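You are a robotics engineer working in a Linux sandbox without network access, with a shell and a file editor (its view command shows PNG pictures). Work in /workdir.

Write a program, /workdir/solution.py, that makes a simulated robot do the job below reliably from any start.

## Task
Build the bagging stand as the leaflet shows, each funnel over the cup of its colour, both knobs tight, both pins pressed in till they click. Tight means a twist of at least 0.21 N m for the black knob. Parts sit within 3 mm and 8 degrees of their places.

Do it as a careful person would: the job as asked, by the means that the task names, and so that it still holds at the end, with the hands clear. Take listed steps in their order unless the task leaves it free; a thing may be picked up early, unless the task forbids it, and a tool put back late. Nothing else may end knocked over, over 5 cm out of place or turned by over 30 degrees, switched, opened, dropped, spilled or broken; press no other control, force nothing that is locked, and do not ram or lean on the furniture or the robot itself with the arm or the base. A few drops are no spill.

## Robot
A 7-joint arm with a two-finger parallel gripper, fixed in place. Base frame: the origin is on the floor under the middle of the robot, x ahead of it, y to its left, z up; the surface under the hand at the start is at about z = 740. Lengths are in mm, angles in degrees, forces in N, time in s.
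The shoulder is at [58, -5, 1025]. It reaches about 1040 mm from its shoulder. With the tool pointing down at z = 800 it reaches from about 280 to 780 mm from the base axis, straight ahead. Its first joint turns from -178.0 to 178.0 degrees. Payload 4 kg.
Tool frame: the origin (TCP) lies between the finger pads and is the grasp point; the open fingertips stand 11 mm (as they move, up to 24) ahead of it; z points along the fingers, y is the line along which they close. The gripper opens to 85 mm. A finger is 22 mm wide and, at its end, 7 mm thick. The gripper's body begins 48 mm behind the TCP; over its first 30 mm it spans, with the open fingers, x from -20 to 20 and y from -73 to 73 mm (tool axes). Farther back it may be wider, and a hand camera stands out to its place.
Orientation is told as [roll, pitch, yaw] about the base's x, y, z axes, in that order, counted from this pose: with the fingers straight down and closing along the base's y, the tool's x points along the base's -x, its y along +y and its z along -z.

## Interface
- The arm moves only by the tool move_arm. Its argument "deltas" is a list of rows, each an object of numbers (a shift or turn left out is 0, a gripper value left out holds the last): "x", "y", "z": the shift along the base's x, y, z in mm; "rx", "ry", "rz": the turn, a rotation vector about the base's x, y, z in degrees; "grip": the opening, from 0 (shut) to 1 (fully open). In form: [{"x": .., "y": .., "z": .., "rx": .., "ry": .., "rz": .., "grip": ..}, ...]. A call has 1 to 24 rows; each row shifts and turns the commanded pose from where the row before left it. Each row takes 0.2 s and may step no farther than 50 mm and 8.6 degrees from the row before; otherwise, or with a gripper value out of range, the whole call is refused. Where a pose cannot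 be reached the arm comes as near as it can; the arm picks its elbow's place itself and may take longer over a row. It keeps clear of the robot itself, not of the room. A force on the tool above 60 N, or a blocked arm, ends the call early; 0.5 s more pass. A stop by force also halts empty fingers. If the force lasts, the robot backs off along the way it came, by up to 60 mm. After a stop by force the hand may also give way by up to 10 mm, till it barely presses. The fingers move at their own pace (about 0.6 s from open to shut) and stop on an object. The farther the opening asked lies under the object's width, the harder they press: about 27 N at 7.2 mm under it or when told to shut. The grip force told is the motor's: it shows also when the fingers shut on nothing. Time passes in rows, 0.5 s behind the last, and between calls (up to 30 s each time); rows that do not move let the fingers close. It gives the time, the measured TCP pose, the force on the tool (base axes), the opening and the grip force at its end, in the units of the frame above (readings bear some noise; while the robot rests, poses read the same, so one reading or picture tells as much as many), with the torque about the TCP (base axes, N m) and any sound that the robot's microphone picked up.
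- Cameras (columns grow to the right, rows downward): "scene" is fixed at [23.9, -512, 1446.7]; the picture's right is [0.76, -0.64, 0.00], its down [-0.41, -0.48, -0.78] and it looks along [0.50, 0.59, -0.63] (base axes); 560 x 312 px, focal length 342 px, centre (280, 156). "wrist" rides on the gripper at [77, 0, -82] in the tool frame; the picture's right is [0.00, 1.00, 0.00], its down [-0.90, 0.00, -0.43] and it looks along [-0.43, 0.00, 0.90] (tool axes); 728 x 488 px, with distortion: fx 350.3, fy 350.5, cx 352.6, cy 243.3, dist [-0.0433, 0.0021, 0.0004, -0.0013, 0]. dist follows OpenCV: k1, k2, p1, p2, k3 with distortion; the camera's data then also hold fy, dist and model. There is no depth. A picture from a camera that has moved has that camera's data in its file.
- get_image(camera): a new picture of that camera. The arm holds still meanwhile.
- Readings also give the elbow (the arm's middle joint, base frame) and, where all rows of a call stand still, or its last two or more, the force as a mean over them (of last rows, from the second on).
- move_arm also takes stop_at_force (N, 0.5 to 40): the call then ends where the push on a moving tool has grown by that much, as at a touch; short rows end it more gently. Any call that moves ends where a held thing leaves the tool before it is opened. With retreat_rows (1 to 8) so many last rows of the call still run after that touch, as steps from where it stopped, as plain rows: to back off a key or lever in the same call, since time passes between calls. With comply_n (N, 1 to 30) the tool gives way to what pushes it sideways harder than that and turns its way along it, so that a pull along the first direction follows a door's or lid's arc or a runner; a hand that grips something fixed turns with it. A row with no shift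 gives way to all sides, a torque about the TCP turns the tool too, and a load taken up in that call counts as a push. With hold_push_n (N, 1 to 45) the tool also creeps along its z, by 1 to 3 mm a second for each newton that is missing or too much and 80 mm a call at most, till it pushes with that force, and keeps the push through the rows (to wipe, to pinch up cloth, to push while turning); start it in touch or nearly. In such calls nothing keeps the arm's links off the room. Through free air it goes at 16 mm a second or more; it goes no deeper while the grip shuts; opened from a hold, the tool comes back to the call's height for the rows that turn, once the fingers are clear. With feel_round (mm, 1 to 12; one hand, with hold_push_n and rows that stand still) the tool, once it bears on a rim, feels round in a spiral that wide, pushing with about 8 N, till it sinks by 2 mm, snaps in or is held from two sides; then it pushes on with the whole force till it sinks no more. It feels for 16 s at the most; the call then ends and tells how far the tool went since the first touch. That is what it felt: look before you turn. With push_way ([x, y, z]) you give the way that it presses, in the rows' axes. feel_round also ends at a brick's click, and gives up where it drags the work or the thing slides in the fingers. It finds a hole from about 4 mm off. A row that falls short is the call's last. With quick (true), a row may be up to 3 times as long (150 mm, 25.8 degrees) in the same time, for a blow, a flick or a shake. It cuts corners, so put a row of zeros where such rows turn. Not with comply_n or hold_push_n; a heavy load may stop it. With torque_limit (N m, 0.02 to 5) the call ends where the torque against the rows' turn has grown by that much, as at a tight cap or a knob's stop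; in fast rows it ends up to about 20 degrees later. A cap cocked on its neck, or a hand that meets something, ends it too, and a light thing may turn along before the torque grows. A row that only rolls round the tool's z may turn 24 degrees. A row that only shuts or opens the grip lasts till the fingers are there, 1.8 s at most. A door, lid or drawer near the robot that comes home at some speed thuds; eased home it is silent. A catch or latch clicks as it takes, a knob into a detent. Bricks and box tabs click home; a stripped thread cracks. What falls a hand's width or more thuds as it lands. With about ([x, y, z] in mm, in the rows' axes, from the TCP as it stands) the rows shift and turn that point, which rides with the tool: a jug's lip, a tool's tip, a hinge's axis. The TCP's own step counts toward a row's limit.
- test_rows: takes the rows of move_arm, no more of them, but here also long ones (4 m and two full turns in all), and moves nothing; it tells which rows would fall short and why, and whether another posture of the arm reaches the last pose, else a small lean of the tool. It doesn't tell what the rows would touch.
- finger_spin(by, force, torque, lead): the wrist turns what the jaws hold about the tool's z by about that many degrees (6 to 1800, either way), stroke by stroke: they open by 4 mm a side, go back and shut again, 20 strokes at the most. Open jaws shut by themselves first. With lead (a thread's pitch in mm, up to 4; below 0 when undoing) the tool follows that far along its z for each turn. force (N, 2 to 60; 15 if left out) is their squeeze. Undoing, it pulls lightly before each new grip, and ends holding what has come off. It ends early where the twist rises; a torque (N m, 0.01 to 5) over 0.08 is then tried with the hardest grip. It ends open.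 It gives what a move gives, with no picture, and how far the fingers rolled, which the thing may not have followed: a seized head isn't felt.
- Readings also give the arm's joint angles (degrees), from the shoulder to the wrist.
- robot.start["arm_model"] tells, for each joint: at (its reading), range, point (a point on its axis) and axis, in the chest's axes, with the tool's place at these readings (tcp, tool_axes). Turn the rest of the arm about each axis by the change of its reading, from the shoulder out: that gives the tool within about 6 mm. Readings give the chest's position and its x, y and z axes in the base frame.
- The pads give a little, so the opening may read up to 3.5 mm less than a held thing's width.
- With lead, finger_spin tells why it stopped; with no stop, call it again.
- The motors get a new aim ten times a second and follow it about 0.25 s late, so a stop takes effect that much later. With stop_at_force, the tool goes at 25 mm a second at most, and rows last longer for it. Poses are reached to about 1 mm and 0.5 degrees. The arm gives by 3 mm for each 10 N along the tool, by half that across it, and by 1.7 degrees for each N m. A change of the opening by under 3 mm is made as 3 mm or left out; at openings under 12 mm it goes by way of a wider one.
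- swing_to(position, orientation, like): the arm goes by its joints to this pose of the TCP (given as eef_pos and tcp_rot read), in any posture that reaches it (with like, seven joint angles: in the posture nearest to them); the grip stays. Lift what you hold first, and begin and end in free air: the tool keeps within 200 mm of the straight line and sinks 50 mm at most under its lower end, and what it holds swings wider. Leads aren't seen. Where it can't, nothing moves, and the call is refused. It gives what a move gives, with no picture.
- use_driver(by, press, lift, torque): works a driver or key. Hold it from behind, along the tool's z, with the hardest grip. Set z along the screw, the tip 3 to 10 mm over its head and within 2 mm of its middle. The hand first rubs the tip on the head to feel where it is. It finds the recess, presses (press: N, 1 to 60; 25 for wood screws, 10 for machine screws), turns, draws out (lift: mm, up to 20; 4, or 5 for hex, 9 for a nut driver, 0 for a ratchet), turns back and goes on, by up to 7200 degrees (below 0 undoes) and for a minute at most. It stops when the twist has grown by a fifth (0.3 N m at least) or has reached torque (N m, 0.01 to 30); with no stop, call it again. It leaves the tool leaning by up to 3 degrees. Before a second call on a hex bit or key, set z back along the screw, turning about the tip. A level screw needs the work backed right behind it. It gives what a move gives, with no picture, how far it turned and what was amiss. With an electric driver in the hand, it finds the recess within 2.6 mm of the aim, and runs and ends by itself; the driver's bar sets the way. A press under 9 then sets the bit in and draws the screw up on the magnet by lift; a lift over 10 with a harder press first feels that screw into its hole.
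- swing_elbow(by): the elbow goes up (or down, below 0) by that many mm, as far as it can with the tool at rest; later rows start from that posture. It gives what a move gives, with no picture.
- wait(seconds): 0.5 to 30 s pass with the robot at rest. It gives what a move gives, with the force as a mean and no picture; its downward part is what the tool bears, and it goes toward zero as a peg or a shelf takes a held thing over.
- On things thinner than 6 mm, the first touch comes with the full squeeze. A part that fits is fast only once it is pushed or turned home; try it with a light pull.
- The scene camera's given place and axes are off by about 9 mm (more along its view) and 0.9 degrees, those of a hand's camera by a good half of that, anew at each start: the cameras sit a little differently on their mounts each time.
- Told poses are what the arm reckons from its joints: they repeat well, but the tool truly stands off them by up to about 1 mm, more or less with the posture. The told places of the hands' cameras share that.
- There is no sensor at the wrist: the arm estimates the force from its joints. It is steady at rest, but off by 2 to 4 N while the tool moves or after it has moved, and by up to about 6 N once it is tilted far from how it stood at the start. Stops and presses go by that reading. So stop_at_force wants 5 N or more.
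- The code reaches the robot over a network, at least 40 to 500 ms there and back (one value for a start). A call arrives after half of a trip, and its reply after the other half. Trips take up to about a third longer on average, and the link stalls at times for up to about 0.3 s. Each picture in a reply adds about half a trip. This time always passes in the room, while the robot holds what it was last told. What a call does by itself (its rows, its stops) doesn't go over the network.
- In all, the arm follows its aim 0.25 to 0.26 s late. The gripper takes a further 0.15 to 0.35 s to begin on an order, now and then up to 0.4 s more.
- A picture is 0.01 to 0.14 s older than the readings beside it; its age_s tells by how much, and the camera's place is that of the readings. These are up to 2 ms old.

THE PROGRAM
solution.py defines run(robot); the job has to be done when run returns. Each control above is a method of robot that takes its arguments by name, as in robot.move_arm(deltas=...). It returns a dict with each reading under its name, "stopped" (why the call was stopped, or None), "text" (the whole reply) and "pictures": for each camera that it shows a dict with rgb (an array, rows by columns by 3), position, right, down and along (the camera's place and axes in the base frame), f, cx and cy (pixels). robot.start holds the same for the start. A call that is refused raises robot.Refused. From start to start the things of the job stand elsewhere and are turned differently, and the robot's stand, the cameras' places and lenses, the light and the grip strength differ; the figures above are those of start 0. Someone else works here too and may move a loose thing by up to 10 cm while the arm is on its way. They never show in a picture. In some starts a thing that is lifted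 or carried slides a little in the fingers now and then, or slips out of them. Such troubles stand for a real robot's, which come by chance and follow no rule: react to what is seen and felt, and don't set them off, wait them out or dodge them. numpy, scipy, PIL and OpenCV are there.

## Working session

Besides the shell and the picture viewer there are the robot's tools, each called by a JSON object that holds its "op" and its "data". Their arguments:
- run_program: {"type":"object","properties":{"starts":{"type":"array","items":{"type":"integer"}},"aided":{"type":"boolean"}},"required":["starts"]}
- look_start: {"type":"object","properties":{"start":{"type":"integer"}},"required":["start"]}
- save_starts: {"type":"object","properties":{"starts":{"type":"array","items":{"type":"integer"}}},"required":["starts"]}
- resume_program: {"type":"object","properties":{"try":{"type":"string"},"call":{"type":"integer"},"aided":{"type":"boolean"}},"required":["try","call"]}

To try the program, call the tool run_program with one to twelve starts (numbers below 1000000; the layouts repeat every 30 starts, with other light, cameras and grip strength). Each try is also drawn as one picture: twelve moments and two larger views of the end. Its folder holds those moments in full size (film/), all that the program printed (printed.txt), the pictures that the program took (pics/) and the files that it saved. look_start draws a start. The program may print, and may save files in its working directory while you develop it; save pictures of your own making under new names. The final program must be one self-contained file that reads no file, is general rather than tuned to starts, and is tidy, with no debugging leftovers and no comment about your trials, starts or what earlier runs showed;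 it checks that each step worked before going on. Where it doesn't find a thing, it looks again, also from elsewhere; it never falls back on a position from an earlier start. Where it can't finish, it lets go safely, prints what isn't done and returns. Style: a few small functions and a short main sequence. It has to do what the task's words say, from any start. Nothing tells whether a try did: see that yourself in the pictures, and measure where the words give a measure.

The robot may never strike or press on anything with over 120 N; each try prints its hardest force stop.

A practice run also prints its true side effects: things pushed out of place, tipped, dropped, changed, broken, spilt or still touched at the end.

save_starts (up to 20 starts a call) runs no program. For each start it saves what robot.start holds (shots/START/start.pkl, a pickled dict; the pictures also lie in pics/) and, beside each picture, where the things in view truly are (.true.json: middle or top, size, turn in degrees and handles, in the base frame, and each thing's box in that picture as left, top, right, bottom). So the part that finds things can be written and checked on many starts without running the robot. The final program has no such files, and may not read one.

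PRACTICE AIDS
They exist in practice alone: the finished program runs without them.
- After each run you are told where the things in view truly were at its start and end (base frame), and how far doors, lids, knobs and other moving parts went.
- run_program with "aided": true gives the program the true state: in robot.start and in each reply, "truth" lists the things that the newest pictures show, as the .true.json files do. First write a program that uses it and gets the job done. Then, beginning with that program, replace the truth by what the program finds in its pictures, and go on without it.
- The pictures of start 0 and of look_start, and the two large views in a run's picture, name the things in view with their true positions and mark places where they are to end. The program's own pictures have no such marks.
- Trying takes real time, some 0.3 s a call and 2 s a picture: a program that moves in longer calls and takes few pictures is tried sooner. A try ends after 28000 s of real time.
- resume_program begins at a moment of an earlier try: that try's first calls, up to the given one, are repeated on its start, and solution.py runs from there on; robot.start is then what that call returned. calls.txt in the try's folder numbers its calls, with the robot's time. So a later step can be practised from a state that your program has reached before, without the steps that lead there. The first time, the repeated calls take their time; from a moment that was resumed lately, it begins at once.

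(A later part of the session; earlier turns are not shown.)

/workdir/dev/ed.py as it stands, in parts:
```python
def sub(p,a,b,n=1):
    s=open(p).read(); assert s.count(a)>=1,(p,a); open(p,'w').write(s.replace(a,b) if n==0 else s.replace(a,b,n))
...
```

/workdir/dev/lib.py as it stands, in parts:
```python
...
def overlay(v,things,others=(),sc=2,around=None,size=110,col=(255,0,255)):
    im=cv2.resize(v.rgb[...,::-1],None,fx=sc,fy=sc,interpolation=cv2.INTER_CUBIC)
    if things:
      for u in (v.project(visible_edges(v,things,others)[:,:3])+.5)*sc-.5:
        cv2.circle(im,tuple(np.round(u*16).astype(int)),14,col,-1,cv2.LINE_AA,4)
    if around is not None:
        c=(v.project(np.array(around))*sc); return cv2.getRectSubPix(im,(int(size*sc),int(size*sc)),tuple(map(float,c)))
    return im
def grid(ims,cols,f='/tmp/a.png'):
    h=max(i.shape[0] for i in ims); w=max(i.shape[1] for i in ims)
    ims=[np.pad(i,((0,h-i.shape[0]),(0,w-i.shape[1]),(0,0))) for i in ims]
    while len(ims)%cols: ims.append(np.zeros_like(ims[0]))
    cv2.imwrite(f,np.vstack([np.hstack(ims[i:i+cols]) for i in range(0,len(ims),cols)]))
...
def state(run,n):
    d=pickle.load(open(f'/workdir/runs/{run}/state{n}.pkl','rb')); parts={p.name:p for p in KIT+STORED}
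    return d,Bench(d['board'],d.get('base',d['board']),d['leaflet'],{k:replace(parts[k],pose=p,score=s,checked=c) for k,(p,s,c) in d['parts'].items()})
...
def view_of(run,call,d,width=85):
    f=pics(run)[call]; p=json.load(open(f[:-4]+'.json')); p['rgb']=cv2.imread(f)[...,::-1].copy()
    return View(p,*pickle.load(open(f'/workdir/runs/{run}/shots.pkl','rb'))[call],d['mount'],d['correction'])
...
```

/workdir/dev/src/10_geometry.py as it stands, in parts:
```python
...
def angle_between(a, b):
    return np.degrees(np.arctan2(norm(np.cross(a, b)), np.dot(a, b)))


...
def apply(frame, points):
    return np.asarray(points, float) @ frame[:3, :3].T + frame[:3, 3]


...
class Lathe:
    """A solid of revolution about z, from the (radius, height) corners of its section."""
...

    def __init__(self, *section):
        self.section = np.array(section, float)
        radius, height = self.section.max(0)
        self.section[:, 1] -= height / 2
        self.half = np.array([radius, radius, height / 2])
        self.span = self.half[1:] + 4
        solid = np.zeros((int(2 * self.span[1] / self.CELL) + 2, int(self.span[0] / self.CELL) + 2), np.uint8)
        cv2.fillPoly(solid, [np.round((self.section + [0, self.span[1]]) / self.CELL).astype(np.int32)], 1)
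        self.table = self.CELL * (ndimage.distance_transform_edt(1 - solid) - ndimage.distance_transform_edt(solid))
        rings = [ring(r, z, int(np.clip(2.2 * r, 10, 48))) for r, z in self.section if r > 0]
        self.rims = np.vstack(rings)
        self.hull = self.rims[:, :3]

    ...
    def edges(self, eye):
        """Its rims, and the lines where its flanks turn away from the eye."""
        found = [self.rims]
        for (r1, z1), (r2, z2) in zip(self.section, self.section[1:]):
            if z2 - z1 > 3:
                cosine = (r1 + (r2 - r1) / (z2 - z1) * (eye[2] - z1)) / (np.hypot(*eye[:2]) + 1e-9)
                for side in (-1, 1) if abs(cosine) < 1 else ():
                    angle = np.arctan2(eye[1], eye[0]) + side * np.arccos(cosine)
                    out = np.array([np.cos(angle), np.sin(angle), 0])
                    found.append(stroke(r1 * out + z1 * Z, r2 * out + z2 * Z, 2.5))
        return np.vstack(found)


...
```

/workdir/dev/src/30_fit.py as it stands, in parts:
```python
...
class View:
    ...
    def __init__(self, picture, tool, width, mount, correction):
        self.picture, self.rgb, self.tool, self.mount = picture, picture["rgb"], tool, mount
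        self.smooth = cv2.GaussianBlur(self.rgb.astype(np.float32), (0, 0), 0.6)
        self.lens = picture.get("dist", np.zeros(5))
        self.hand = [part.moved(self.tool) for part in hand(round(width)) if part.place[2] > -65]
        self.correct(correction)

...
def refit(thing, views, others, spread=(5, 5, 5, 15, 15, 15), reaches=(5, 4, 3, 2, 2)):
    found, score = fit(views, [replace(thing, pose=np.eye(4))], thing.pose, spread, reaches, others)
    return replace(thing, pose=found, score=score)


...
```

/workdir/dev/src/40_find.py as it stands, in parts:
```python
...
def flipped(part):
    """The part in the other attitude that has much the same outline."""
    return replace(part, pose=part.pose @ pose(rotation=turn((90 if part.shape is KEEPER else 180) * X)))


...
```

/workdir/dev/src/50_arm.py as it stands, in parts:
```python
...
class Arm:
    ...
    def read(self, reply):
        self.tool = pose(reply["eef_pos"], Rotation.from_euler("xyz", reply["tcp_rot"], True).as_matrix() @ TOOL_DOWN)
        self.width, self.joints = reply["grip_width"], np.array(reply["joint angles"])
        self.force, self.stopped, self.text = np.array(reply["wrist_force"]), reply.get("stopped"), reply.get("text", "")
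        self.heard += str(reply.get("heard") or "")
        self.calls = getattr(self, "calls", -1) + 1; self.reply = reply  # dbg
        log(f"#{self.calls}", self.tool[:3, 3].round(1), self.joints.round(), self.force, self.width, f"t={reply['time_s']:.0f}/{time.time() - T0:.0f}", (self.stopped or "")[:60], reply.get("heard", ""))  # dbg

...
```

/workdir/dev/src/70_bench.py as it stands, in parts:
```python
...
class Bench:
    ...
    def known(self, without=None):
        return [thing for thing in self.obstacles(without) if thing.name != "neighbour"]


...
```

```bash
cd /workdir && cat dev/lib.py dev/t28.py dev/ed.py dev/build.py dev/sec.sh dev/brief.sh dev/chain.py; ls dev runs | head -200
```

```text
import glob as _g
for _f in sorted(_g.glob('/workdir/dev/src/*.py')): exec(compile(open(_f).read(),_f,'exec'))
np.set_printoptions(precision=2,suppress=True,linewidth=200)
DATA=['009_start%d'%s for s in (61,62,63,64,66,68,70,74,76,77,78,84)]
def load(run):
    d=pickle.load(open(f'/workdir/runs/{run}/data.pkl','rb')); V=[]
    for s in d['shots']:
        if s['cam']!='wrist': continue
        p=dict(s['pic']); p['rgb']=cv2.imdecode(p['rgb'],1)
        v=View(p,s['T'],s['width'],d['mount'],np.zeros(9)); v.tag=s['tag']; v.truth=s['truth']; v.width=s['width']; V.append(v)
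    return d,V
def overlay(v,things,others=(),sc=2,around=None,size=110,col=(255,0,255)):
    im=cv2.resize(v.rgb[...,::-1],None,fx=sc,fy=sc,interpolation=cv2.INTER_CUBIC)
    if things:
      for u in (v.project(visible_edges(v,things,others)[:,:3])+.5)*sc-.5:
        cv2.circle(im,tuple(np.round(u*16).astype(int)),14,col,-1,cv2.LINE_AA,4)
    if around is not None:
        c=(v.project(np.array(around))*sc); return cv2.getRectSubPix(im,(int(size*sc),int(size*sc)),tuple(map(float,c)))
    return im
def grid(ims,cols,f='/tmp/a.png'):
    h=max(i.shape[0] for i in ims); w=max(i.shape[1] for i in ims)
    ims=[np.pad(i,((0,h-i.shape[0]),(0,w-i.shape[1]),(0,0))) for i in ims]
    while len(ims)%cols: ims.append(np.zeros_like(ims[0]))
    cv2.imwrite(f,np.vstack([np.hstack(ims[i:i+cols]) for i in range(0,len(ims),cols)]))
def truth_of(V):
    out=[]
    for v in V:
        for t in v.truth or []:
            if not any(t['name']==o['name'] and norm(np.subtract(t['centre'],o['centre']))<4 for o in out): out.append(t)
    return out
def ortho(v,B,z,x0,x1,y0,y1,sc):
    Xg,Yg=np.meshgrid(np.arange(x0,x1,1/sc),np.arange(y1,y0,-1/sc))
    return cv2.remap(v.rgb,v.project(apply(B,np.stack([Xg,Yg,Xg*0+z],-1))).astype(np.float32),None,cv2.INTER_CUBIC)[...,::-1].copy()
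def calibrated(run,tags=('survey','cal','over')):
    d,V=load(run)
    B,C=calibrate([v for v in V if v.tag in tags],pose((6,-5,0))@pickle.load(open('/tmp/cal0.pkl','rb'))[DATA.index(run)][0])
    for v in V: v.correct(C)
    return d,V,B,C
def quick(i):
    d,V=load(DATA[i]); B,C=pickle.load(open('/workdir/dev/cal.pkl','rb'))[i]
    for v in V: v.correct(C)
    return d,V,B,C
import json
def state(run,n):
    d=pickle.load(open(f'/workdir/runs/{run}/state{n}.pkl','rb')); parts={p.name:p for p in KIT+STORED}
    return d,Bench(d['board'],d.get('base',d['board']),d['leaflet'],{k:replace(parts[k],pose=p,score=s,checked=c) for k,(p,s,c) in d['parts'].items()})
def pics(run):
    """call number -> picture file"""
    looks=[int(l.split()[0][1:]) for l in open(f'/workdir/runs/{run}/log.txt') if l.rstrip().endswith(' look')]
    files=sorted(_g.glob(f'/workdir/runs/{run}/pics/*_wrist.png'))
    return dict(zip(looks[::-1],files[::-1]))
def view_of(run,call,d,width=85):
    f=pics(run)[call]; p=json.load(open(f[:-4]+'.json')); p['rgb']=cv2.imread(f)[...,::-1].copy()
    return View(p,*pickle.load(open(f'/workdir/runs/{run}/shots.pkl','rb'))[call],d['mount'],d['correction'])
def looks(run,after):
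    L=open(f'runs/{run}/log.txt').read().split('\n'); i0=[i for i,l in enumerate(L) if after in l][0]
    return [int(l.split()[0][1:]) for l in L[i0:] if l.endswith(' look')]
exec(open('/workdir/dev/lib.py').read())
ims=[]
def crop(run,c,at,size=110,sc=2.7):
    d,b=state(run,14); v=view_of(run,c,d)
    p=apply(b.board,at) if at is not None else apply(v.tool,(0,0,25))
    im=overlay(v,[],sc=sc*110/size,around=p,size=size); cv2.putText(im,str(c),(4,14),0,.5,(255,255,255)); ims.append(im)
r='038_start211'
for c in (563,575,577,579): crop(r,c,(183.5,92.5,12),170)
crop(r,585,None,220); crop(r,529,(332,130,37),170)
r='038_start223'
for c in (637,639,641): crop(r,c,(164,77,18),170)
for c in (661,663,665): crop(r,c,(-99.5,12.5,27),170)
for c in (680,682,684): crop(r,c,(267,-19.5,11),170)
crop(r,694,None,220)
grid(ims,4)
def sub(p,a,b,n=1):
    s=open(p).read(); assert s.count(a)>=1,(p,a); open(p,'w').write(s.replace(a,b) if n==0 else s.replace(a,b,n))
def cut(p,a,b,new):
    s=open(p).read(); i=s.index(a); j=s.index(b,i) if b else len(s); open(p,'w').write(s[:i]+new+s[j:])
G,MO,FI,F,A,P,B,W,M=['/workdir/dev/src/%s.py'%n for n in ('10_geometry','20_models','30_fit','40_find','50_arm','60_plan','70_bench','80_work','90_main')]
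import sys,glob,re
src=''.join(open(f).read() for f in sorted(glob.glob('/workdir/dev/src/*.py')))
if 'final' in sys.argv:
    src=re.sub(r'# dbg-begin.*?# dbg-end\n','',src,flags=re.S)
    src=''.join(l for l in src.splitlines(True) if not l.rstrip().endswith('# dbg'))
for a in sys.argv[1:]:
    if a.endswith('.py'): src+='\n\n'+open(a).read()
open('/workdir/solution.py','w').write(src.rstrip('\n')+'\n')
#!/bin/bash
# sec.sh RUN STEP : the notes of one step, with only those moves that were stopped or heard something
sed -n "/=== state$2 /,/=== state$(($2+1)) /p" /workdir/runs/$1/log.txt | grep -v -E 'look$|^swung|^board|^straighten' | sed -E 's/ +/ /g; s/^(#[0-9]+ \[[^]]*\]) \[[^]]*\]/\1/; s/t=[0-9/]*//; s/stopped in row ([0-9]+):.*by as much( a)?/stop\1/' | awk '!/^#/ || /stop|thud|[a-z]{4} *$/' | cut -c1-${3:-125}
#!/bin/bash
# troubles and weak fits of a run number
for r in /workdir/runs/$1_*; do echo "== $(basename $r) $(grep -c '^straighten' $r/log.txt) swings $(grep -c REFUSED $r/log.txt) refused, $(tail -1 $r/log.txt | grep -o 't=[0-9/]*')"; grep -E "^TROUBLE|^search|^held 0\.[0-3]|^confirm.* 0\.[0-3][0-9] \[|^seated.* 0\.[0-4][0-9] \[|^inspected 0\.[0-3]|^inspected *$" $r/log.txt | sed -E 's/ +/ /g; s/([0-9]\.[0-9])[0-9]\]/\1]/g; s/stopped on the way.*left the tool.*/slip/' | cut -c1-110 | uniq -c | sed -E 's/^ +1 //' | head -${2:-14}; done
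exec(open('/workdir/dev/lib.py').read())
import sys
def bench_of(i):
    f=f'/workdir/dev/bench{i}.pkl'
    if not os.path.exists(f):
        d,V,B,C=quick(i); V=[v for v in V if v.tag in('survey','cal')]
        bench=Bench(B,B); bench.leaflet,_=find_leaflet(V,B); bench.parts={p.name:p.moved(B) for p in STORED}
        space=space_for(bench,V)
        for part in KIT:
            p=find_part(space,part,bench.known())
            if p and p.score>FOUND: bench.parts[part.name]=p
        pickle.dump(dict(board=B,leaflet=bench.leaflet,parts={k:(p.pose,p.score,p.checked) for k,p in bench.parts.items()}),open(f,'wb'))
    d=pickle.load(open(f,'rb')); parts={p.name:p for p in KIT+STORED}
    return Bench(d['board'],d.get('base',d['board']),d['leaflet'],{k:replace(parts[k],pose=p,score=s,checked=c) for k,(p,s,c) in d['parts'].items()})
def chain(bench,name,seat):
    part=bench.parts[name]=settled(bench.parts[name],bench); out=[f"{name} {apply(inv(bench.board),part.place).round()} T{tilt_of(part):.0f}:"]; worst=0
    for _ in range(4):
        t=time.time()
        try: plan,direct=plan_part(part,bench.board@seat,bench)
        except Trouble as e: out.append('NONE'); worst=99; break
        g=replace(part,pose=raised(-3)(plan.goal)); worst=max(worst,plan.cost); gr=plan.grasp; cp=inv(gr.tool)[:3,3]
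        out.append(f"{'seat' if direct else 'T%.0f'%tilt_of(g)} c{plan.cost:.1f} {angle_between(plan.pick[:3,2],-Z):.0f}>{angle_between(plan.place[:3,2],-Z):.0f} w{gr.width}+{plan.opening-gr.width} at({cp[0]:.0f},{fingertip(gr.width)-cp[2]:.0f}) {time.time()-t:.0f}s,")
        if direct: break
        if KINDS[part.shape].rights and 1<tilt_of(g)<50: g=replace(g,pose=pose(g.place,turn_onto(g.pose[:3,2]*np.sign(g.pose[2,2]),Z)@g.pose[:3,:3])); g=g.moved(pose((3-gap_under(g.moved(pose(3*Z)),bench.known(g)))*Z))
        part=bench.parts[name]=g
    return out,worst
def test(bench,title):
    lines=[]
    for part,seat in leaflet_steps(COLOURS):
        if part.name not in bench.parts: lines.append('  missing '+part.name)
        else:
            out,worst=chain(bench,part.name,seat)
            if worst>4.5 or len(out)>2: lines.append('  '+' '.join(out))
        bench.parts[part.name]=replace(part,pose=bench.board@seat)
    print(title,*lines,sep='\n',flush=True)
if __name__=='__main__':
    for i in map(int,sys.argv[1:]): test(bench_of(i),DATA[i])
dev:
base.py
bench0.pkl
bench1.pkl
bench10.pkl
bench11.pkl
bench2.pkl
bench3.pkl
bench4.pkl
bench5.pkl
bench6.pkl
bench7.pkl
bench8.pkl
bench9.pkl
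brief.sh
build.py
cal.pkl
chain.py
core.py
dims.py
ed.py
ef.sh
evalfind.py
lay.py
lib.py
meas.py
mock.py
mont.py
sec.sh
show.py
src
stats.py
t1.py
t2.py
t20.py
t21.py
t22.py
t23.py
t24.py
t25.py
t26.py
t27.py
t28.py
t3.py
t4.py
t5.py
t6.py
v0.py
x1.py
x2.py
x3.py
x4.py
x5.py
x6.py
x7.py

runs:
002_start1
004_start0
005_start0
005_start2
006_start18
007_start23
008_start0
009_start61
009_start62
009_start63
009_start64
009_start66
009_start68
009_start70
009_start74
009_start76
009_start77
009_start78
009_start84
010_start0
010_start64
011_start0
012_start0
013_start0
014_start0
015_start0
016_start0
017_start0
018_start0
019_start0
020_start0
021_start32
021_start37
022_start100
022_start104
022_start106
022_start107
022_start108
022_start114
022_start118
022_start91
022_start94
022_start96
023_start64
023_start84
024_start84
025_start122
025_start130
025_start134
025_start138
026_start122
026_start130
026_start134
026_start138
027_start122
027_start130
027_start134
027_start138
028_start134
029_start151
029_start154
029_start166
029_start170
030_start153
030_start156
030_start158
030_start159
031_start159
032_start159
033_start159
034_start155
034_start161
034_start162
034_start163
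035_start195
035_start197
035_start199
035_start201
036_start202
036_start203
036_start204
036_start205
037_start206
037_start207
037_start208
037_start209
038_start211
038_start213
038_start218
038_start223
```

```bash
cd /workdir && ls runs/038_start223 | head -30; cat > dev/t28.py <<'E'
exec(open('/workdir/dev/lib.py').read())
ims=[]
def crop(run,c,at,size=110,sc=3.6):
    d,b=state(run,14); v=view_of(run,c,d)
    p=apply(b.board,at) if at is not None else apply(v.tool,(0,0,35))
    im=overlay(v,[],sc=sc*110/size,around=p,size=size); cv2.putText(im,str(c),(4,14),0,.5,(255,255,255)); ims.append(im)
r='038_start211'
for c in (575,579): crop(r,c,(183.5,92.5,12),150)
crop(r,585,None,200)
r='038_start223'
for c in (663,): crop(r,c,(-99.5,12.5,27),150)
for c in (682,): crop(r,c,(267,-19.5,11),150)
crop(r,694,None,200)
grid(ims,3)
E
python dev/t28.py; grep -n look runs/038_start223/log.txt | tail -62 | awk '{printf "%s ",$1}' | sed 's/[0-9]*:#//g'
```

```text
calls.txt
film
film.png
log.txt
pics
printed.txt
shots.pkl
solution.py
state0.pkl
state1.pkl
state10.pkl
state11.pkl
state12.pkl
state13.pkl
state14.pkl
state2.pkl
state3.pkl
state4.pkl
state5.pkl
state6.pkl
state7.pkl
state8.pkl
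state9.pkl
696 706 708 710 712 714 716 719 727 730 732 752 754 756 758 760 762 764 771 773 775 794 796 798 800 802 804 806 811 813 815 817 819 821 823 825 827 829 840 842 844 846 848 850 852 859 861 879 881 883 885 887 889 891 898 900 920 922 924 926 928 930 
```

View /tmp/a.png

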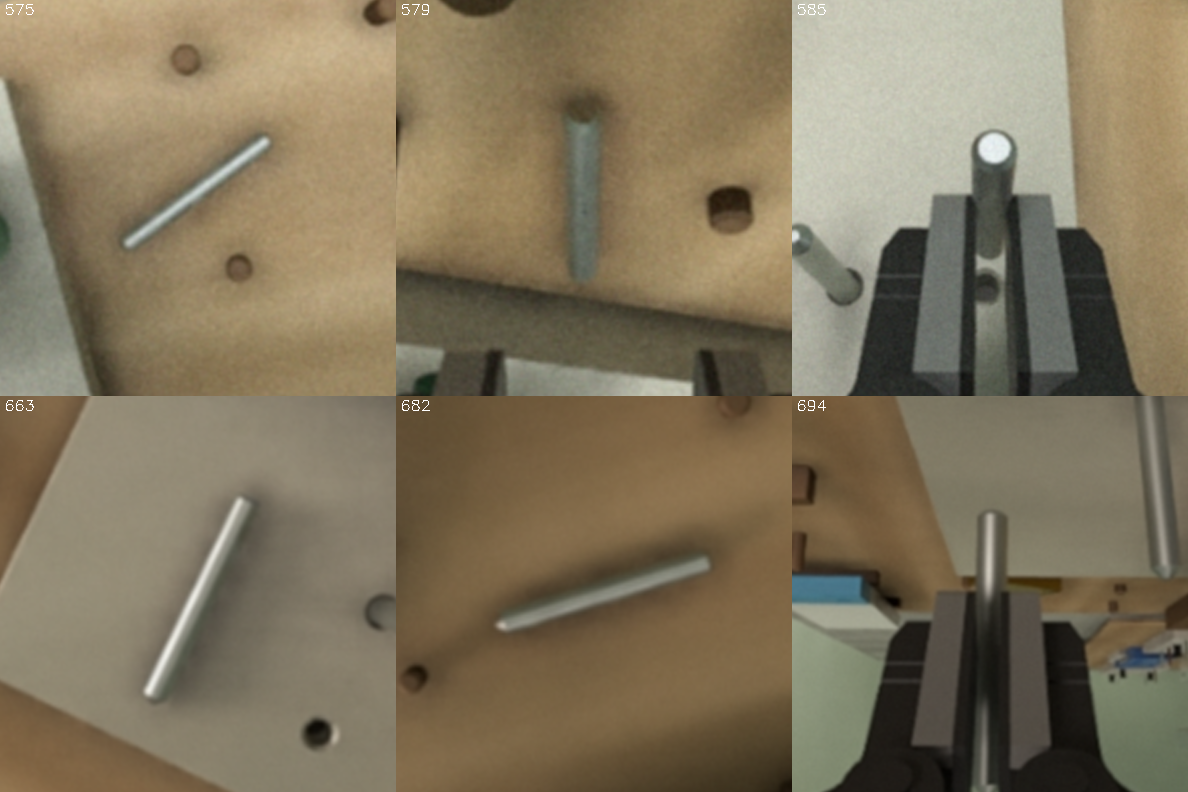

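```bash
cd /workdir && cat > dev/t28.py <<'E'
exec(open('/workdir/dev/lib.py').read())
ims=[]
def crop(run,c,at,size=110,sc=3.6):
    d,b=state(run,14); v=view_of(run,c,d)
    p=apply(b.board,at) if at is not None else apply(v.tool,(0,0,35))
    im=overlay(v,[],sc=sc*110/size,around=p,size=size); cv2.putText(im,str(c),(4,14),0,.5,(255,255,255)); ims.append(im)
r='038_start223'
for c in (928,891): crop(r,c,(-60,10,55),110)
crop(r,694,(-60,27,62),50)
d,b=state(r,14); v=view_of(r,694,d); p=apply(b.board,(-60,27,62)); print(norm(p-v.eye)/v.focal[0], angle_between(p-v.eye,Z))
crop(r,694,(-60,-5,52),50)
crop(r,719,(-29,3,28),150)
crop(r,727,None,220)
grid(ims,3)
E
python dev/t28.py; bash dev/sec.sh 038_start211 14 | head -24; for r in runs/03[4-8]_*; do echo -n "$(basename $r): "; sed -n '/=== state13 /,/=== state15 /p' $r/log.txt | grep -E '^felt|^pressed' | sed -E 's/felt \{\} /p/; s/felt \{.feel_round.: 3\} /F/; s/None//; s/\{.*//' | cut -c1-22 | head -8 | tr '\n' '|'; echo; done
```

```text
0.39174688856969747 103.14404417619608
=== state14 at call 527 time 1077.40 real 1956
plan near pin True 0.03 22 leans 0.01 0.01
confirm near pin 0.61 [ 0.26 0.09 -0.02] 1.25 | truth [ 0.1 -0.3 0.6] tilt 0
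#534 [ 572.2 -103.1 931.5] [-0.3 -2.3 -0.9] 0.00  stopped in row 9: the held thing left the tool; the commande thud
TROUBLE stopped on the way: stopped in row 9: the held thing left the tool; the commanded pose is now the measured one 
search near pin 3 0.52 [185.87 91.46 17.98]
inspected 0.41 [236.53 156.68 8.58] 89.60 | truth [-62.4 53.3 4. ] tilt 90
plan near pin True 14.37 14 leans 35.00 55.01
confirm near pin 0.33 [0.41 0.73 0. ] 0.44 | truth [-62.8 52.6 0.7] tilt 90
TROUBLE the near pin is not in the fingers 
search near pin 3 0.43 [184.96 93.04 11.71]
inspected 0.49 [183.49 92.47 15.04] 90.89 | truth [ 1.8 0.2 -2.5] tilt 90
plan near pin True 9.39 22 leans 35.00 55.01
confirm near pin 0.43 [ 0.29 -0.01 -0. ] 2.52 | truth [1.5 0.3 0.5] tilt 90
held 0.65 [ 0.4 0.2 -0.24] [-0.02 2.01 -0.31] | truth [-0.5 0.6 0.4] tilt 177
base 0.65 [-0.14 0.24] 0.17
held 0.67 [ 0.02 -0.04 0.03] [0. 0.15 0.02] | truth [ 0.5 -0. 0.4] tilt 179
base 0.63 [-0.16 0.18] 0.16
#593 [505.5 114.2 788.4] [-0.6 -1.7 3.5] 6.10  stop12 
pressed thud -0.51
#602 [506.4 88.9 828.7] [-0.6 -0.7 2.7] 0.00  stop22 
TROUBLE the near pin is not home 
search near pin 3 0.48 [-60.82 -3.16 35.74]
inspected 0.57 [-59.91 -2.71 39.82] 5.91 | truth [ 0.6 -0.1 0.2] tilt 174
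034_start155: pressed snap 0.53|pressed  0.80|
034_start161: p10.47 |F4.07 [0.7, -0.6, -6.6|pressed snap 0.17|pressed snap 3.05|
034_start162: pressed snap 0.06|p10.90 |F1.30 [0.0, -0.6, -9.6|pressed snap -0.70|
034_start163: 
035_start195: p11.16 |F0.56 [-4.6, -4.7, -10|pressed snap -2.24|p4.49 |pressed snap -8.41|
035_start197: p10.53 |F3.53 [-0.3, -0.1, -6.|pressed snap -10.07|pressed snap -1.14|
035_start199: pressed snap -0.17|p9.47 |F2.77 [0.9, -0.7, -6.9|pressed snap -0.93|
035_start201: pressed snap -0.07|pressed snap -0.09|
036_start202: p6.92 |pressed snap 0.32|pressed snap -0.16|
036_start203: p5.32 |pressed snap -1.08|p4.54 |pressed snap -6.26|
036_start204: p10.47 |F2.97 [-0.3, -0.3, -7.|pressed snap -0.03|pressed snap 0.30|
036_start205: p9.46 |F2.26 [-0.9, -0.7, -7.|pressed snap -1.04|p6.32 |pressed snap -7.28|
037_start206: p4.58 |pressed snap -0.22|pressed snap 2.59|
037_start207: p9.41 |F2.71 [-1.0, -1.0, -6.|pressed snap -8.89|p10.36 |F3.96 [-0.3, -1.1, -6.|pressed snap 0.26|
037_start208: p11.62 |F4.62 [-4.6, 0.4, -7.3|pressed snap -0.48|p12.07 |F1.47 [-4.9, -1.6, -10|pressed snap -0.53|
037_start209: pressed snap 0.40|pressed snap 0.13|
038_start211: p11.08 |F4.78 [-0.7, 0.0, -6.4|pressed snap -2.22|pressed thud -0.51|
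038_start213: pressed snap -0.25|p9.89 |F3.89 [-0.3, -0.3, -6.|pressed snap -0.41|
038_start218: p7.46 |pressed snap 0.36|pressed snap -0.98|
038_start223: p10.47 |F4.47 [-0.7, 0.5, -6.0|pressed snap 1.27|p7.65 |pressed thud -2.35|p0.38 |pressed thud -10.72|pressed thud -8.70|
```

View /tmp/a.png

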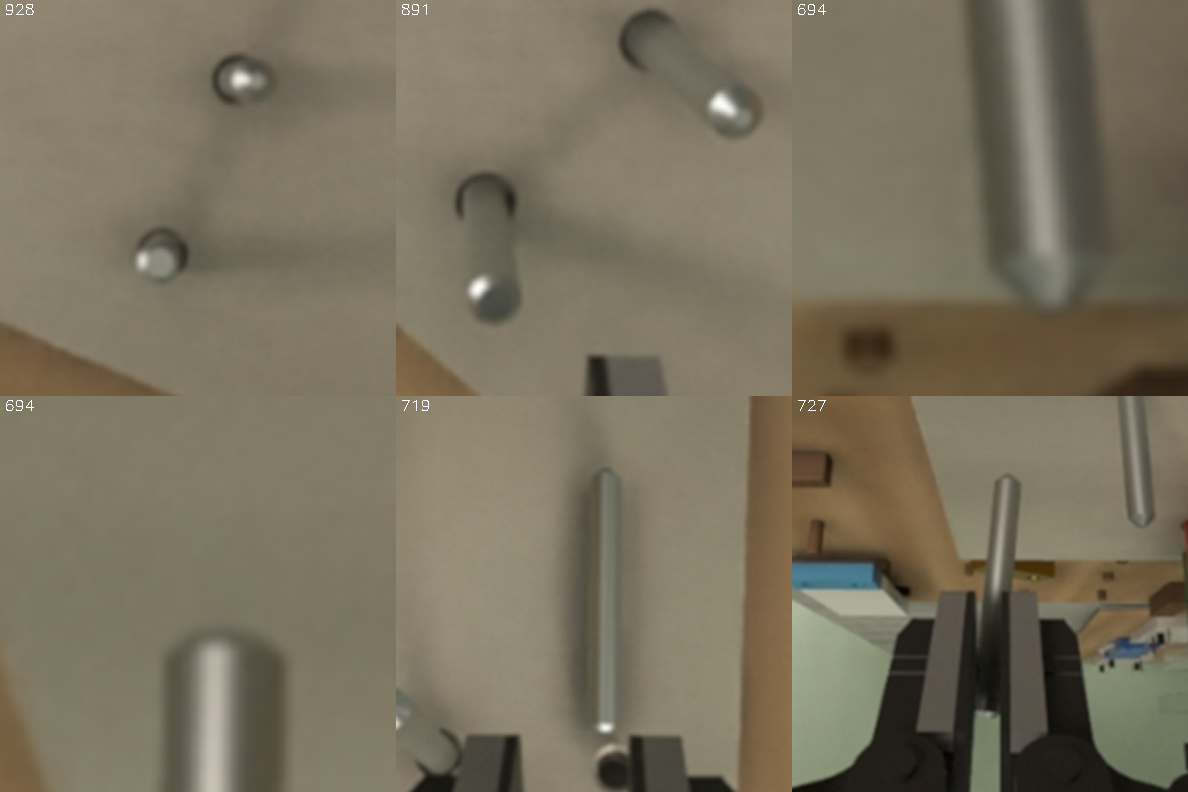

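```bash
cd /workdir
cat > /tmp/e.py <<'E'
exec(open('/workdir/dev/ed.py').read())
sub(G,'''    def __init__(self, *section):
        self.section = np.array(section, float)''','''    def __init__(self, *section, spacing=2.5):
        self.section, self.spacing = np.array(section, float), spacing''')
sub(G,'int(np.clip(2.2 * r, 10, 48))) for r, z in self.section if r > 0]','int(np.clip(5.5 * r / spacing, 10, 48))) for r, z in self.section if r > 0]')
sub(G,'if z2 - z1 > 3:','if z2 - z1 > 1.2 * self.spacing:')
sub(G,'r2 * out + z2 * Z, 2.5))','r2 * out + z2 * Z, self.spacing))')
E
python /tmp/e.py
cat > dev/t29.py <<'E'
exec(open('/workdir/dev/lib.py').read())
import sys
# run, call(s), rough place of the middle, and the way to the true point (board frame) by eye
def case(run,calls):
    d,b=state(run,14); return b,[view_of(run,c,d) for c in calls]
b,V=case('038_start223',[694])
pin=b.parts['far pin']; ims=[]
for cone,r0,ch in ((2.2,.9,.9),(2.5,.8,1),(2,1,.6),(3,1,1),(1.8,1.2,1)):
    S=Lathe((0,0),(3-ch,0),(3,ch),(3,52-cone),(r0,52),(0,52),spacing=.4)
    out=[]
    for run,calls in (('038_start223',[694]),('038_start223',[727]),('038_start223',[891]),('038_start223',[928]),('038_start211',[585])):
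        b,V=case(run,calls); pin=replace(b.parts['far pin'],shape=S)
        a,c=[refit(p,V,b.known(pin),(2,2,1,3,3,.01),(8,6,4,3,2,2)) for p in (pin,flipped(pin))]
        out.append(f'{a.score:.2f}/{c.score:.2f}')
        if cone==2.2: ims.append(overlay(V[0],[a],b.known(pin),sc=8,around=apply(a.pose,(0,0,23)),size=45))
    print(cone,r0,ch,*out)
grid(ims,3)
E
python dev/t29.py
```

```text
2.2 0.9 0.9 0.34/0.48 0.27/0.64 0.70/0.52 0.67/0.62 0.91/0.70
2.5 0.8 1 0.35/0.36 0.27/0.56 0.60/0.52 0.67/0.62 0.90/0.71
2 1 0.6 0.35/0.54 0.33/0.65 0.69/0.55 0.69/0.65 0.92/0.59
3 1 1 0.35/0.36 0.34/0.57 0.27/0.52 0.69/0.60 0.88/0.70
1.8 1.2 1 0.33/0.36 0.32/0.57 0.67/0.53 0.69/0.63 0.86/0.71
```

View /tmp/a.png

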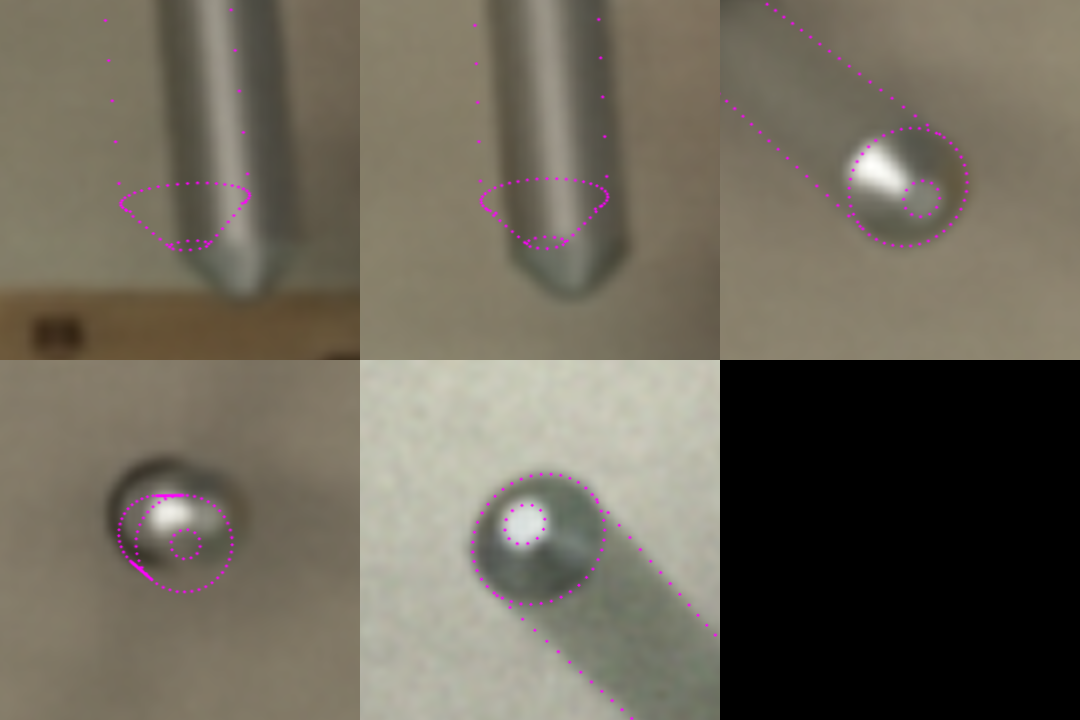

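```bash
cd /workdir && grep -n -B6 -A2 "above 60\|60 N\|force on the tool" runs/038_start211/log.txt | sed -E 's/ +/ /g' | cut -c1-170 | head -30; cat dev/x7.py; cat dev/mock.py | head -40
```

```text
62-#39 [607.9 103.9 826.9] [ -1. 48. -21. 80. 19. 55. 35.] [1.8 0.2 0.9] 40.80 t=80/96 
63-#40 look
64-held 0.73 [-0.01 0.02 0.03] [0.12 0.04 0. ] | truth [0.8 1. 0.9] tilt 0
65-board 0.70 [-0.28 -0.75 0.11] [ 0. 0. -0.07]
66-base 0.73 [0.1 0.17] 0.10
67-#41 [608.1 103.7 827.1] [ -1. 48. -21. 80. 19. 55. 35.] [1.9 0.3 0.9] 40.80 t=82/98 
68:#42 [607.5 103.6 813.6] [ -1. 49. -21. 81. 20. 54. 35.] [ 1.3 -1.2 0.5] 40.80 t=84/102 stopped in row 11: the force on the tool changed by as much 
69-lowered to 8.82
70-#43 [607.4 103.5 813.5] [ -1. 48. -21. 81. 20. 53. 35.] [-2.7 -2.1 9.9] 40.80 t=86/107 
--
154-#89 [612.8 163.6 934.9] [ 24. 61. -3. 32. 18. 108. 37.] [1. 1.2 0.6] 17.60 t=171/216 
155-#90 look
156-held 0.80 [-0.26 0.01 0.36] [ 0. 0.4 -0.02] | truth [1.6 3.4 1.8] tilt 3
157-board 0.73 [-0.43 -0.53 -0.09] [-0. 0. -0.05]
158-base 0.73 [-0.02 -0.21] -0.03
159-#91 [612.5 163.6 934.7] [ 24. 61. -3. 32. 18. 108. 37.] [1. 1.2 0.6] 17.60 t=172/217 
160:#92 [612. 163.6 922.1] [ 24. 61. -3. 34. 18. 107. 36.] [-0.3 -0.9 1.3] 17.60 t=175/222 stopped in row 10: the force on the tool changed by as much 
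161-lowered to 94.63
162-#93 [612.2 163.4 910.5] [ 24. 62. -3. 35. 18. 105. 36.] [-0.5 -2. 3.8] 17.60 t=176/226 
163-felt {} 83.03 None
164:#94 [612. 162.3 902.2] [ 23. 62. -3. 36. 18. 104. 35.] [-2. -2.3 0.5] 17.60 t=178/231 stopped in row 7: the force on the tool changed by as much a 
165-lowered to 74.73
166-#95 [612. 162.3 900.1] [ 23. 62. -3. 36. 18. 103. 35.] [-4.5 -5.2 10.3] 17.60 t=180/236 
--
306-#180 [515.2 125.6 938.6] [-17. 18. -21. 121. -49. 22. 86.] [ 1.3 -0.9 -3. ] 21.60 t=353/470 
307-swung [-0.31 0.63 -0.2 -0.61 0.86 0.03 -0.73]
308-#181 [514.5 126. 817.8] [-37. 50. -55. 127. -58. -16. 108.] [ 0.7 -0.2 -2.3] 21.60 t=354/471 
309-#182 look
310-held 0.57 [-0.42 0.04 0.6 ] [-0. -0.83 -0. ] | truth [0.6 0.1 2.1] tilt 1
311-#183 [514.9 125.2 809. ] [-39. 54. -58. 128. -53. -20. 106.] [ 1.2 -1.7 -2. ] 21.60 t=355/473 
def overturn(name):
    seat=dict((a.name,b) for a,b in leaflet_steps(colours))[name]; template={p.name:p for p in KIT}[name]
    for _ in range(3):
        part=locate(arm,bench,template,seat); obstacles=bench.obstacles(part); log("overturn",name,tilt_of(part))
        if tilt_of(part)>170: break
        over=placing(part,free_spots(part,[180],bench,obstacles)[::8]+free_spots(part,[155],bench,obstacles),obstacles)
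        plan=plan_move(part,over,obstacles) if tilt_of(part)>40 else None
        if not plan:
            lying=free_spots(part,[90],bench,obstacles); onward=[plan_move(replace(part,pose=raised(-3)(g)),over,obstacles) for g in lying]
            good=[g for g,o in zip(lying,onward) if o]; log("good",len(good),len(lying))
            plan=plan_move(part,placing(part,good,obstacles),obstacles)
        log("plan",plan.cost,tilt_of(replace(part,pose=plan.goal)))
        if arm is None: bench.parts[name]=replace(part,pose=raised(-3)(plan.goal),checked=True); continue
        pick(arm,bench,part,plan); set_down(arm,bench,plan.place,plan.goal)
        if tilt_of(bench.parts[name])>140: break
    bench.lose(bench.parts[name]); return template,seat
for name in ("left knob",):
    try: install(arm,bench,*overturn(name))
    except Exception: log(traceback.format_exc()[-300:])
exec(open('/workdir/dev/chain.py').read().split("if __name__")[0])
class Mock:
    class Refused(Exception): pass
    def __init__(s,d):
        s.tool=pose((450,100,1050),TOOL_DOWN); s.q=posture(s.tool)[0]; s.w=85; s.n=0; s.sw=0
        c=s.tool@d['mount']; s.start=dict(s.rep(),pictures=dict(wrist=dict(position=c[:3,3],right=c[:3,0],down=c[:3,1],along=c[:3,2])))
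    def rep(s): return {'eef_pos':s.tool[:3,3],'tcp_rot':Rotation.from_matrix(s.tool[:3,:3]@TOOL_DOWN).as_euler('xyz',True),'grip_width':s.w,'joint angles':s.q,'wrist_force':[0,0,0],'time_s':0}
    def move_arm(s,deltas,**k):
        assert 1<=len(deltas)<=24
        for r in deltas:
            v=np.array([r[a] for a in('x','y','z','rx','ry','rz')]); assert norm(v[:3])<=50 and norm(v[3:])<=24.01
            s.tool=pose(s.tool[:3,3]+v[:3],turn(v[3:])@s.tool[:3,:3]); s.w=r.get('grip',s.w/85)*85; s.n+=1
        q=posture(within_reach(s.tool))[0]; s.q=q
        if np.random.rand()<.3: s.q=wrap(q*(1,1,1,1,1,-1,1)+(0,0,0,0,180,0,180))
        return s.rep()
    def swing_to(s,position,orientation,like): s.q=np.array(like); s.tool=tool_at(s.q); s.sw+=1; return s.rep()
for run in sys.argv[1:]:
    d,bench=state(run,0); r=Mock(d); arm=Arm(r); t0=time.time()
    for part,seat in leaflet_steps(COLOURS):
        for _ in range(3):
            p=bench.parts[part.name]=settled(bench.parts[part.name],bench); plan,direct=plan_part(p,bench.board@seat,bench); t=time.time(); n=r.n
            try:
                travel(arm,within_reach(drawn_back(45)(plan.pick)),bench.obstacles(),plan.opening)
                arm.go(plan.pick); arm.grip(plan.grasp.width); arm.held=bench.parts.pop(p.name).moved(inv(arm.tool)); arm.span=plan.grasp.width; arm.go(raised(25)(plan.pick))
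                travel(arm,raised(KINDS[p.shape].entry+10 if direct else 25)(plan.place),bench.obstacles())
                arm.go(raised(0 if direct else -3)(plan.place)); let_go(arm,bench,max(45,KINDS[p.shape].entry+10))
            except Trouble as e: print(part.name,e); arm.held=None; bench.parts[p.name]=replace(p,pose=bench.board@seat); break
            if time.time()-t>4: print(part.name,'slow',round(time.time()-t))
            if direct: break
    print(run,'rows',r.n,'swings',r.sw,round(time.time()-t0),'s',[l[-9:] for l in LOG if l.startswith('straighten')]); LOG.clear()
```

```bash
cd /workdir && grep -h -o "stopped in row [0-9]*: .\{0,45\}" runs/03[4-8]_*/log.txt | sed -E 's/row [0-9]+//' | sort | uniq -c; grep -n -B4 -A2 "stopped in row [0-9]*: \(the push\|force\|a force\|the force on the tool \(w\|r\|p\|e\)\)" runs/038_start211/log.txt | sed -E 's/ +/ /g' | cut -c1-190 | head -16
```

```text
     52 stopped in : it sank and bears again, or is held from t 
      1 stopped in : the arm was blocked (arm near the robot's  
    215 stopped in : the force on the tool changed by as much  
     13 stopped in : the force on the tool changed by as much a 
      1 stopped in : the force on the tool passed its limit at 
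      4 stopped in : the held thing left the tool; the command thu
      3 stopped in : the held thing left the tool; the commande 
      4 stopped in : the held thing left the tool; the commande th
      8 stopped in : the held thing left the tool; the commanded p
      1 stopped in : the torque grew by the amount asked; the  
     17 stopped in : the torque grew by the amount asked; the c 
1021-#686 [499.9 87.8 847.2] [ 9. 28. -5. 114. 10. 27. -22.] [ 0.6 -1.5 -0.9] 0.00 t=1345/2375 
1022-#687 [501.3 87.9 827.3] [ 10. 30. -4. 116. 11. 22. -23.] [-5.3 -4.1 21.6] 0.00 t=1350/2388 
1023-#688 [499.3 87.2 835.9] [ 10. 29. -4. 115. 11. 26. -22.] [ 0.4 -0.5 -1.6] 0.00 t=1351/2392 
1024-#689 [499.7 86.2 846.7] [ 10. 27. -4. 115. 11. 26. -22.] [ 0.8 -0.4 -0.9] 0.00 t=1352/2393 
1025:#690 [500.7 86.1 828.6] [ 10. 30. -3. 116. 12. 22. -23.] [ 0.4 -1.1 2.5] 2.90 t=1355/2399 stopped in row 13: the force on the tool passed its limit at 
1026-#691 [499.8 86.9 871.1] [ 9. 25. -5. 113. 10. 31. -22.] [ 0.7 -1.9 -2.6] 0.00 t=1356/2404 
1027-#692 [500. 86.7 870.9] [ 9. 25. -5. 113. 10. 31. -22.] [ 0.3 -1.7 -2.5] 20.00 t=1357/2409 
```

```bash
cd /workdir && grep -n -B5 -A6 "was blocked" runs/03[4-8]_*/log.txt | sed -E 's/ +/ /g; s/runs.//; s/.log.txt//' | cut -c1-210
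```

```text
036_start203-194-#136 look
036_start203-195-#137 [ 443.7 367.1 1023.9] [ 62. 14. 24. 103. -13. 36. 13.] [0.7 0.7 0.5] 85.20 t=212/238 
036_start203-196-#138 look
036_start203-197-#139 [ 331.3 479.8 1023.5] [ 88. 18. 29. 98. -0. 38. -17.] [-1. 1. 0.6] 85.20 t=213/240 
036_start203-198-#140 look
036_start203:199:#141 [ 287.1 523.6 1023.1] [ 94. 22. 28. 93. 2. 41. -26.] [-0.5 1.5 -0.3] 85.20 t=215/241 stopped in row 3: the arm was blocked (arm near the robot's 
036_start203-200-#142 [ 112.9 697. 1022.9] [103. 43. 19. 55. 9. 64. -49.] [-0.2 1.3 0.5] 85.20 t=217/242 
036_start203-201-#143 look
036_start203-202-#144 [ 33.3 760.4 1024. ] [104. 58. 18. 22. 7. 82. -52.] [0.1 1.2 1.2] 85.20 t=219/244 
036_start203-203-#145 look
036_start203-204-search right tube 10 0.53 [244.75 84.94 45.23]
036_start203-205-#146 [449.1 343.4 896.9] [ 80. 30. 34. 116. 30. 16. -42.] [-1.7 0.5 1.7] 85.20 t=227/251 
```

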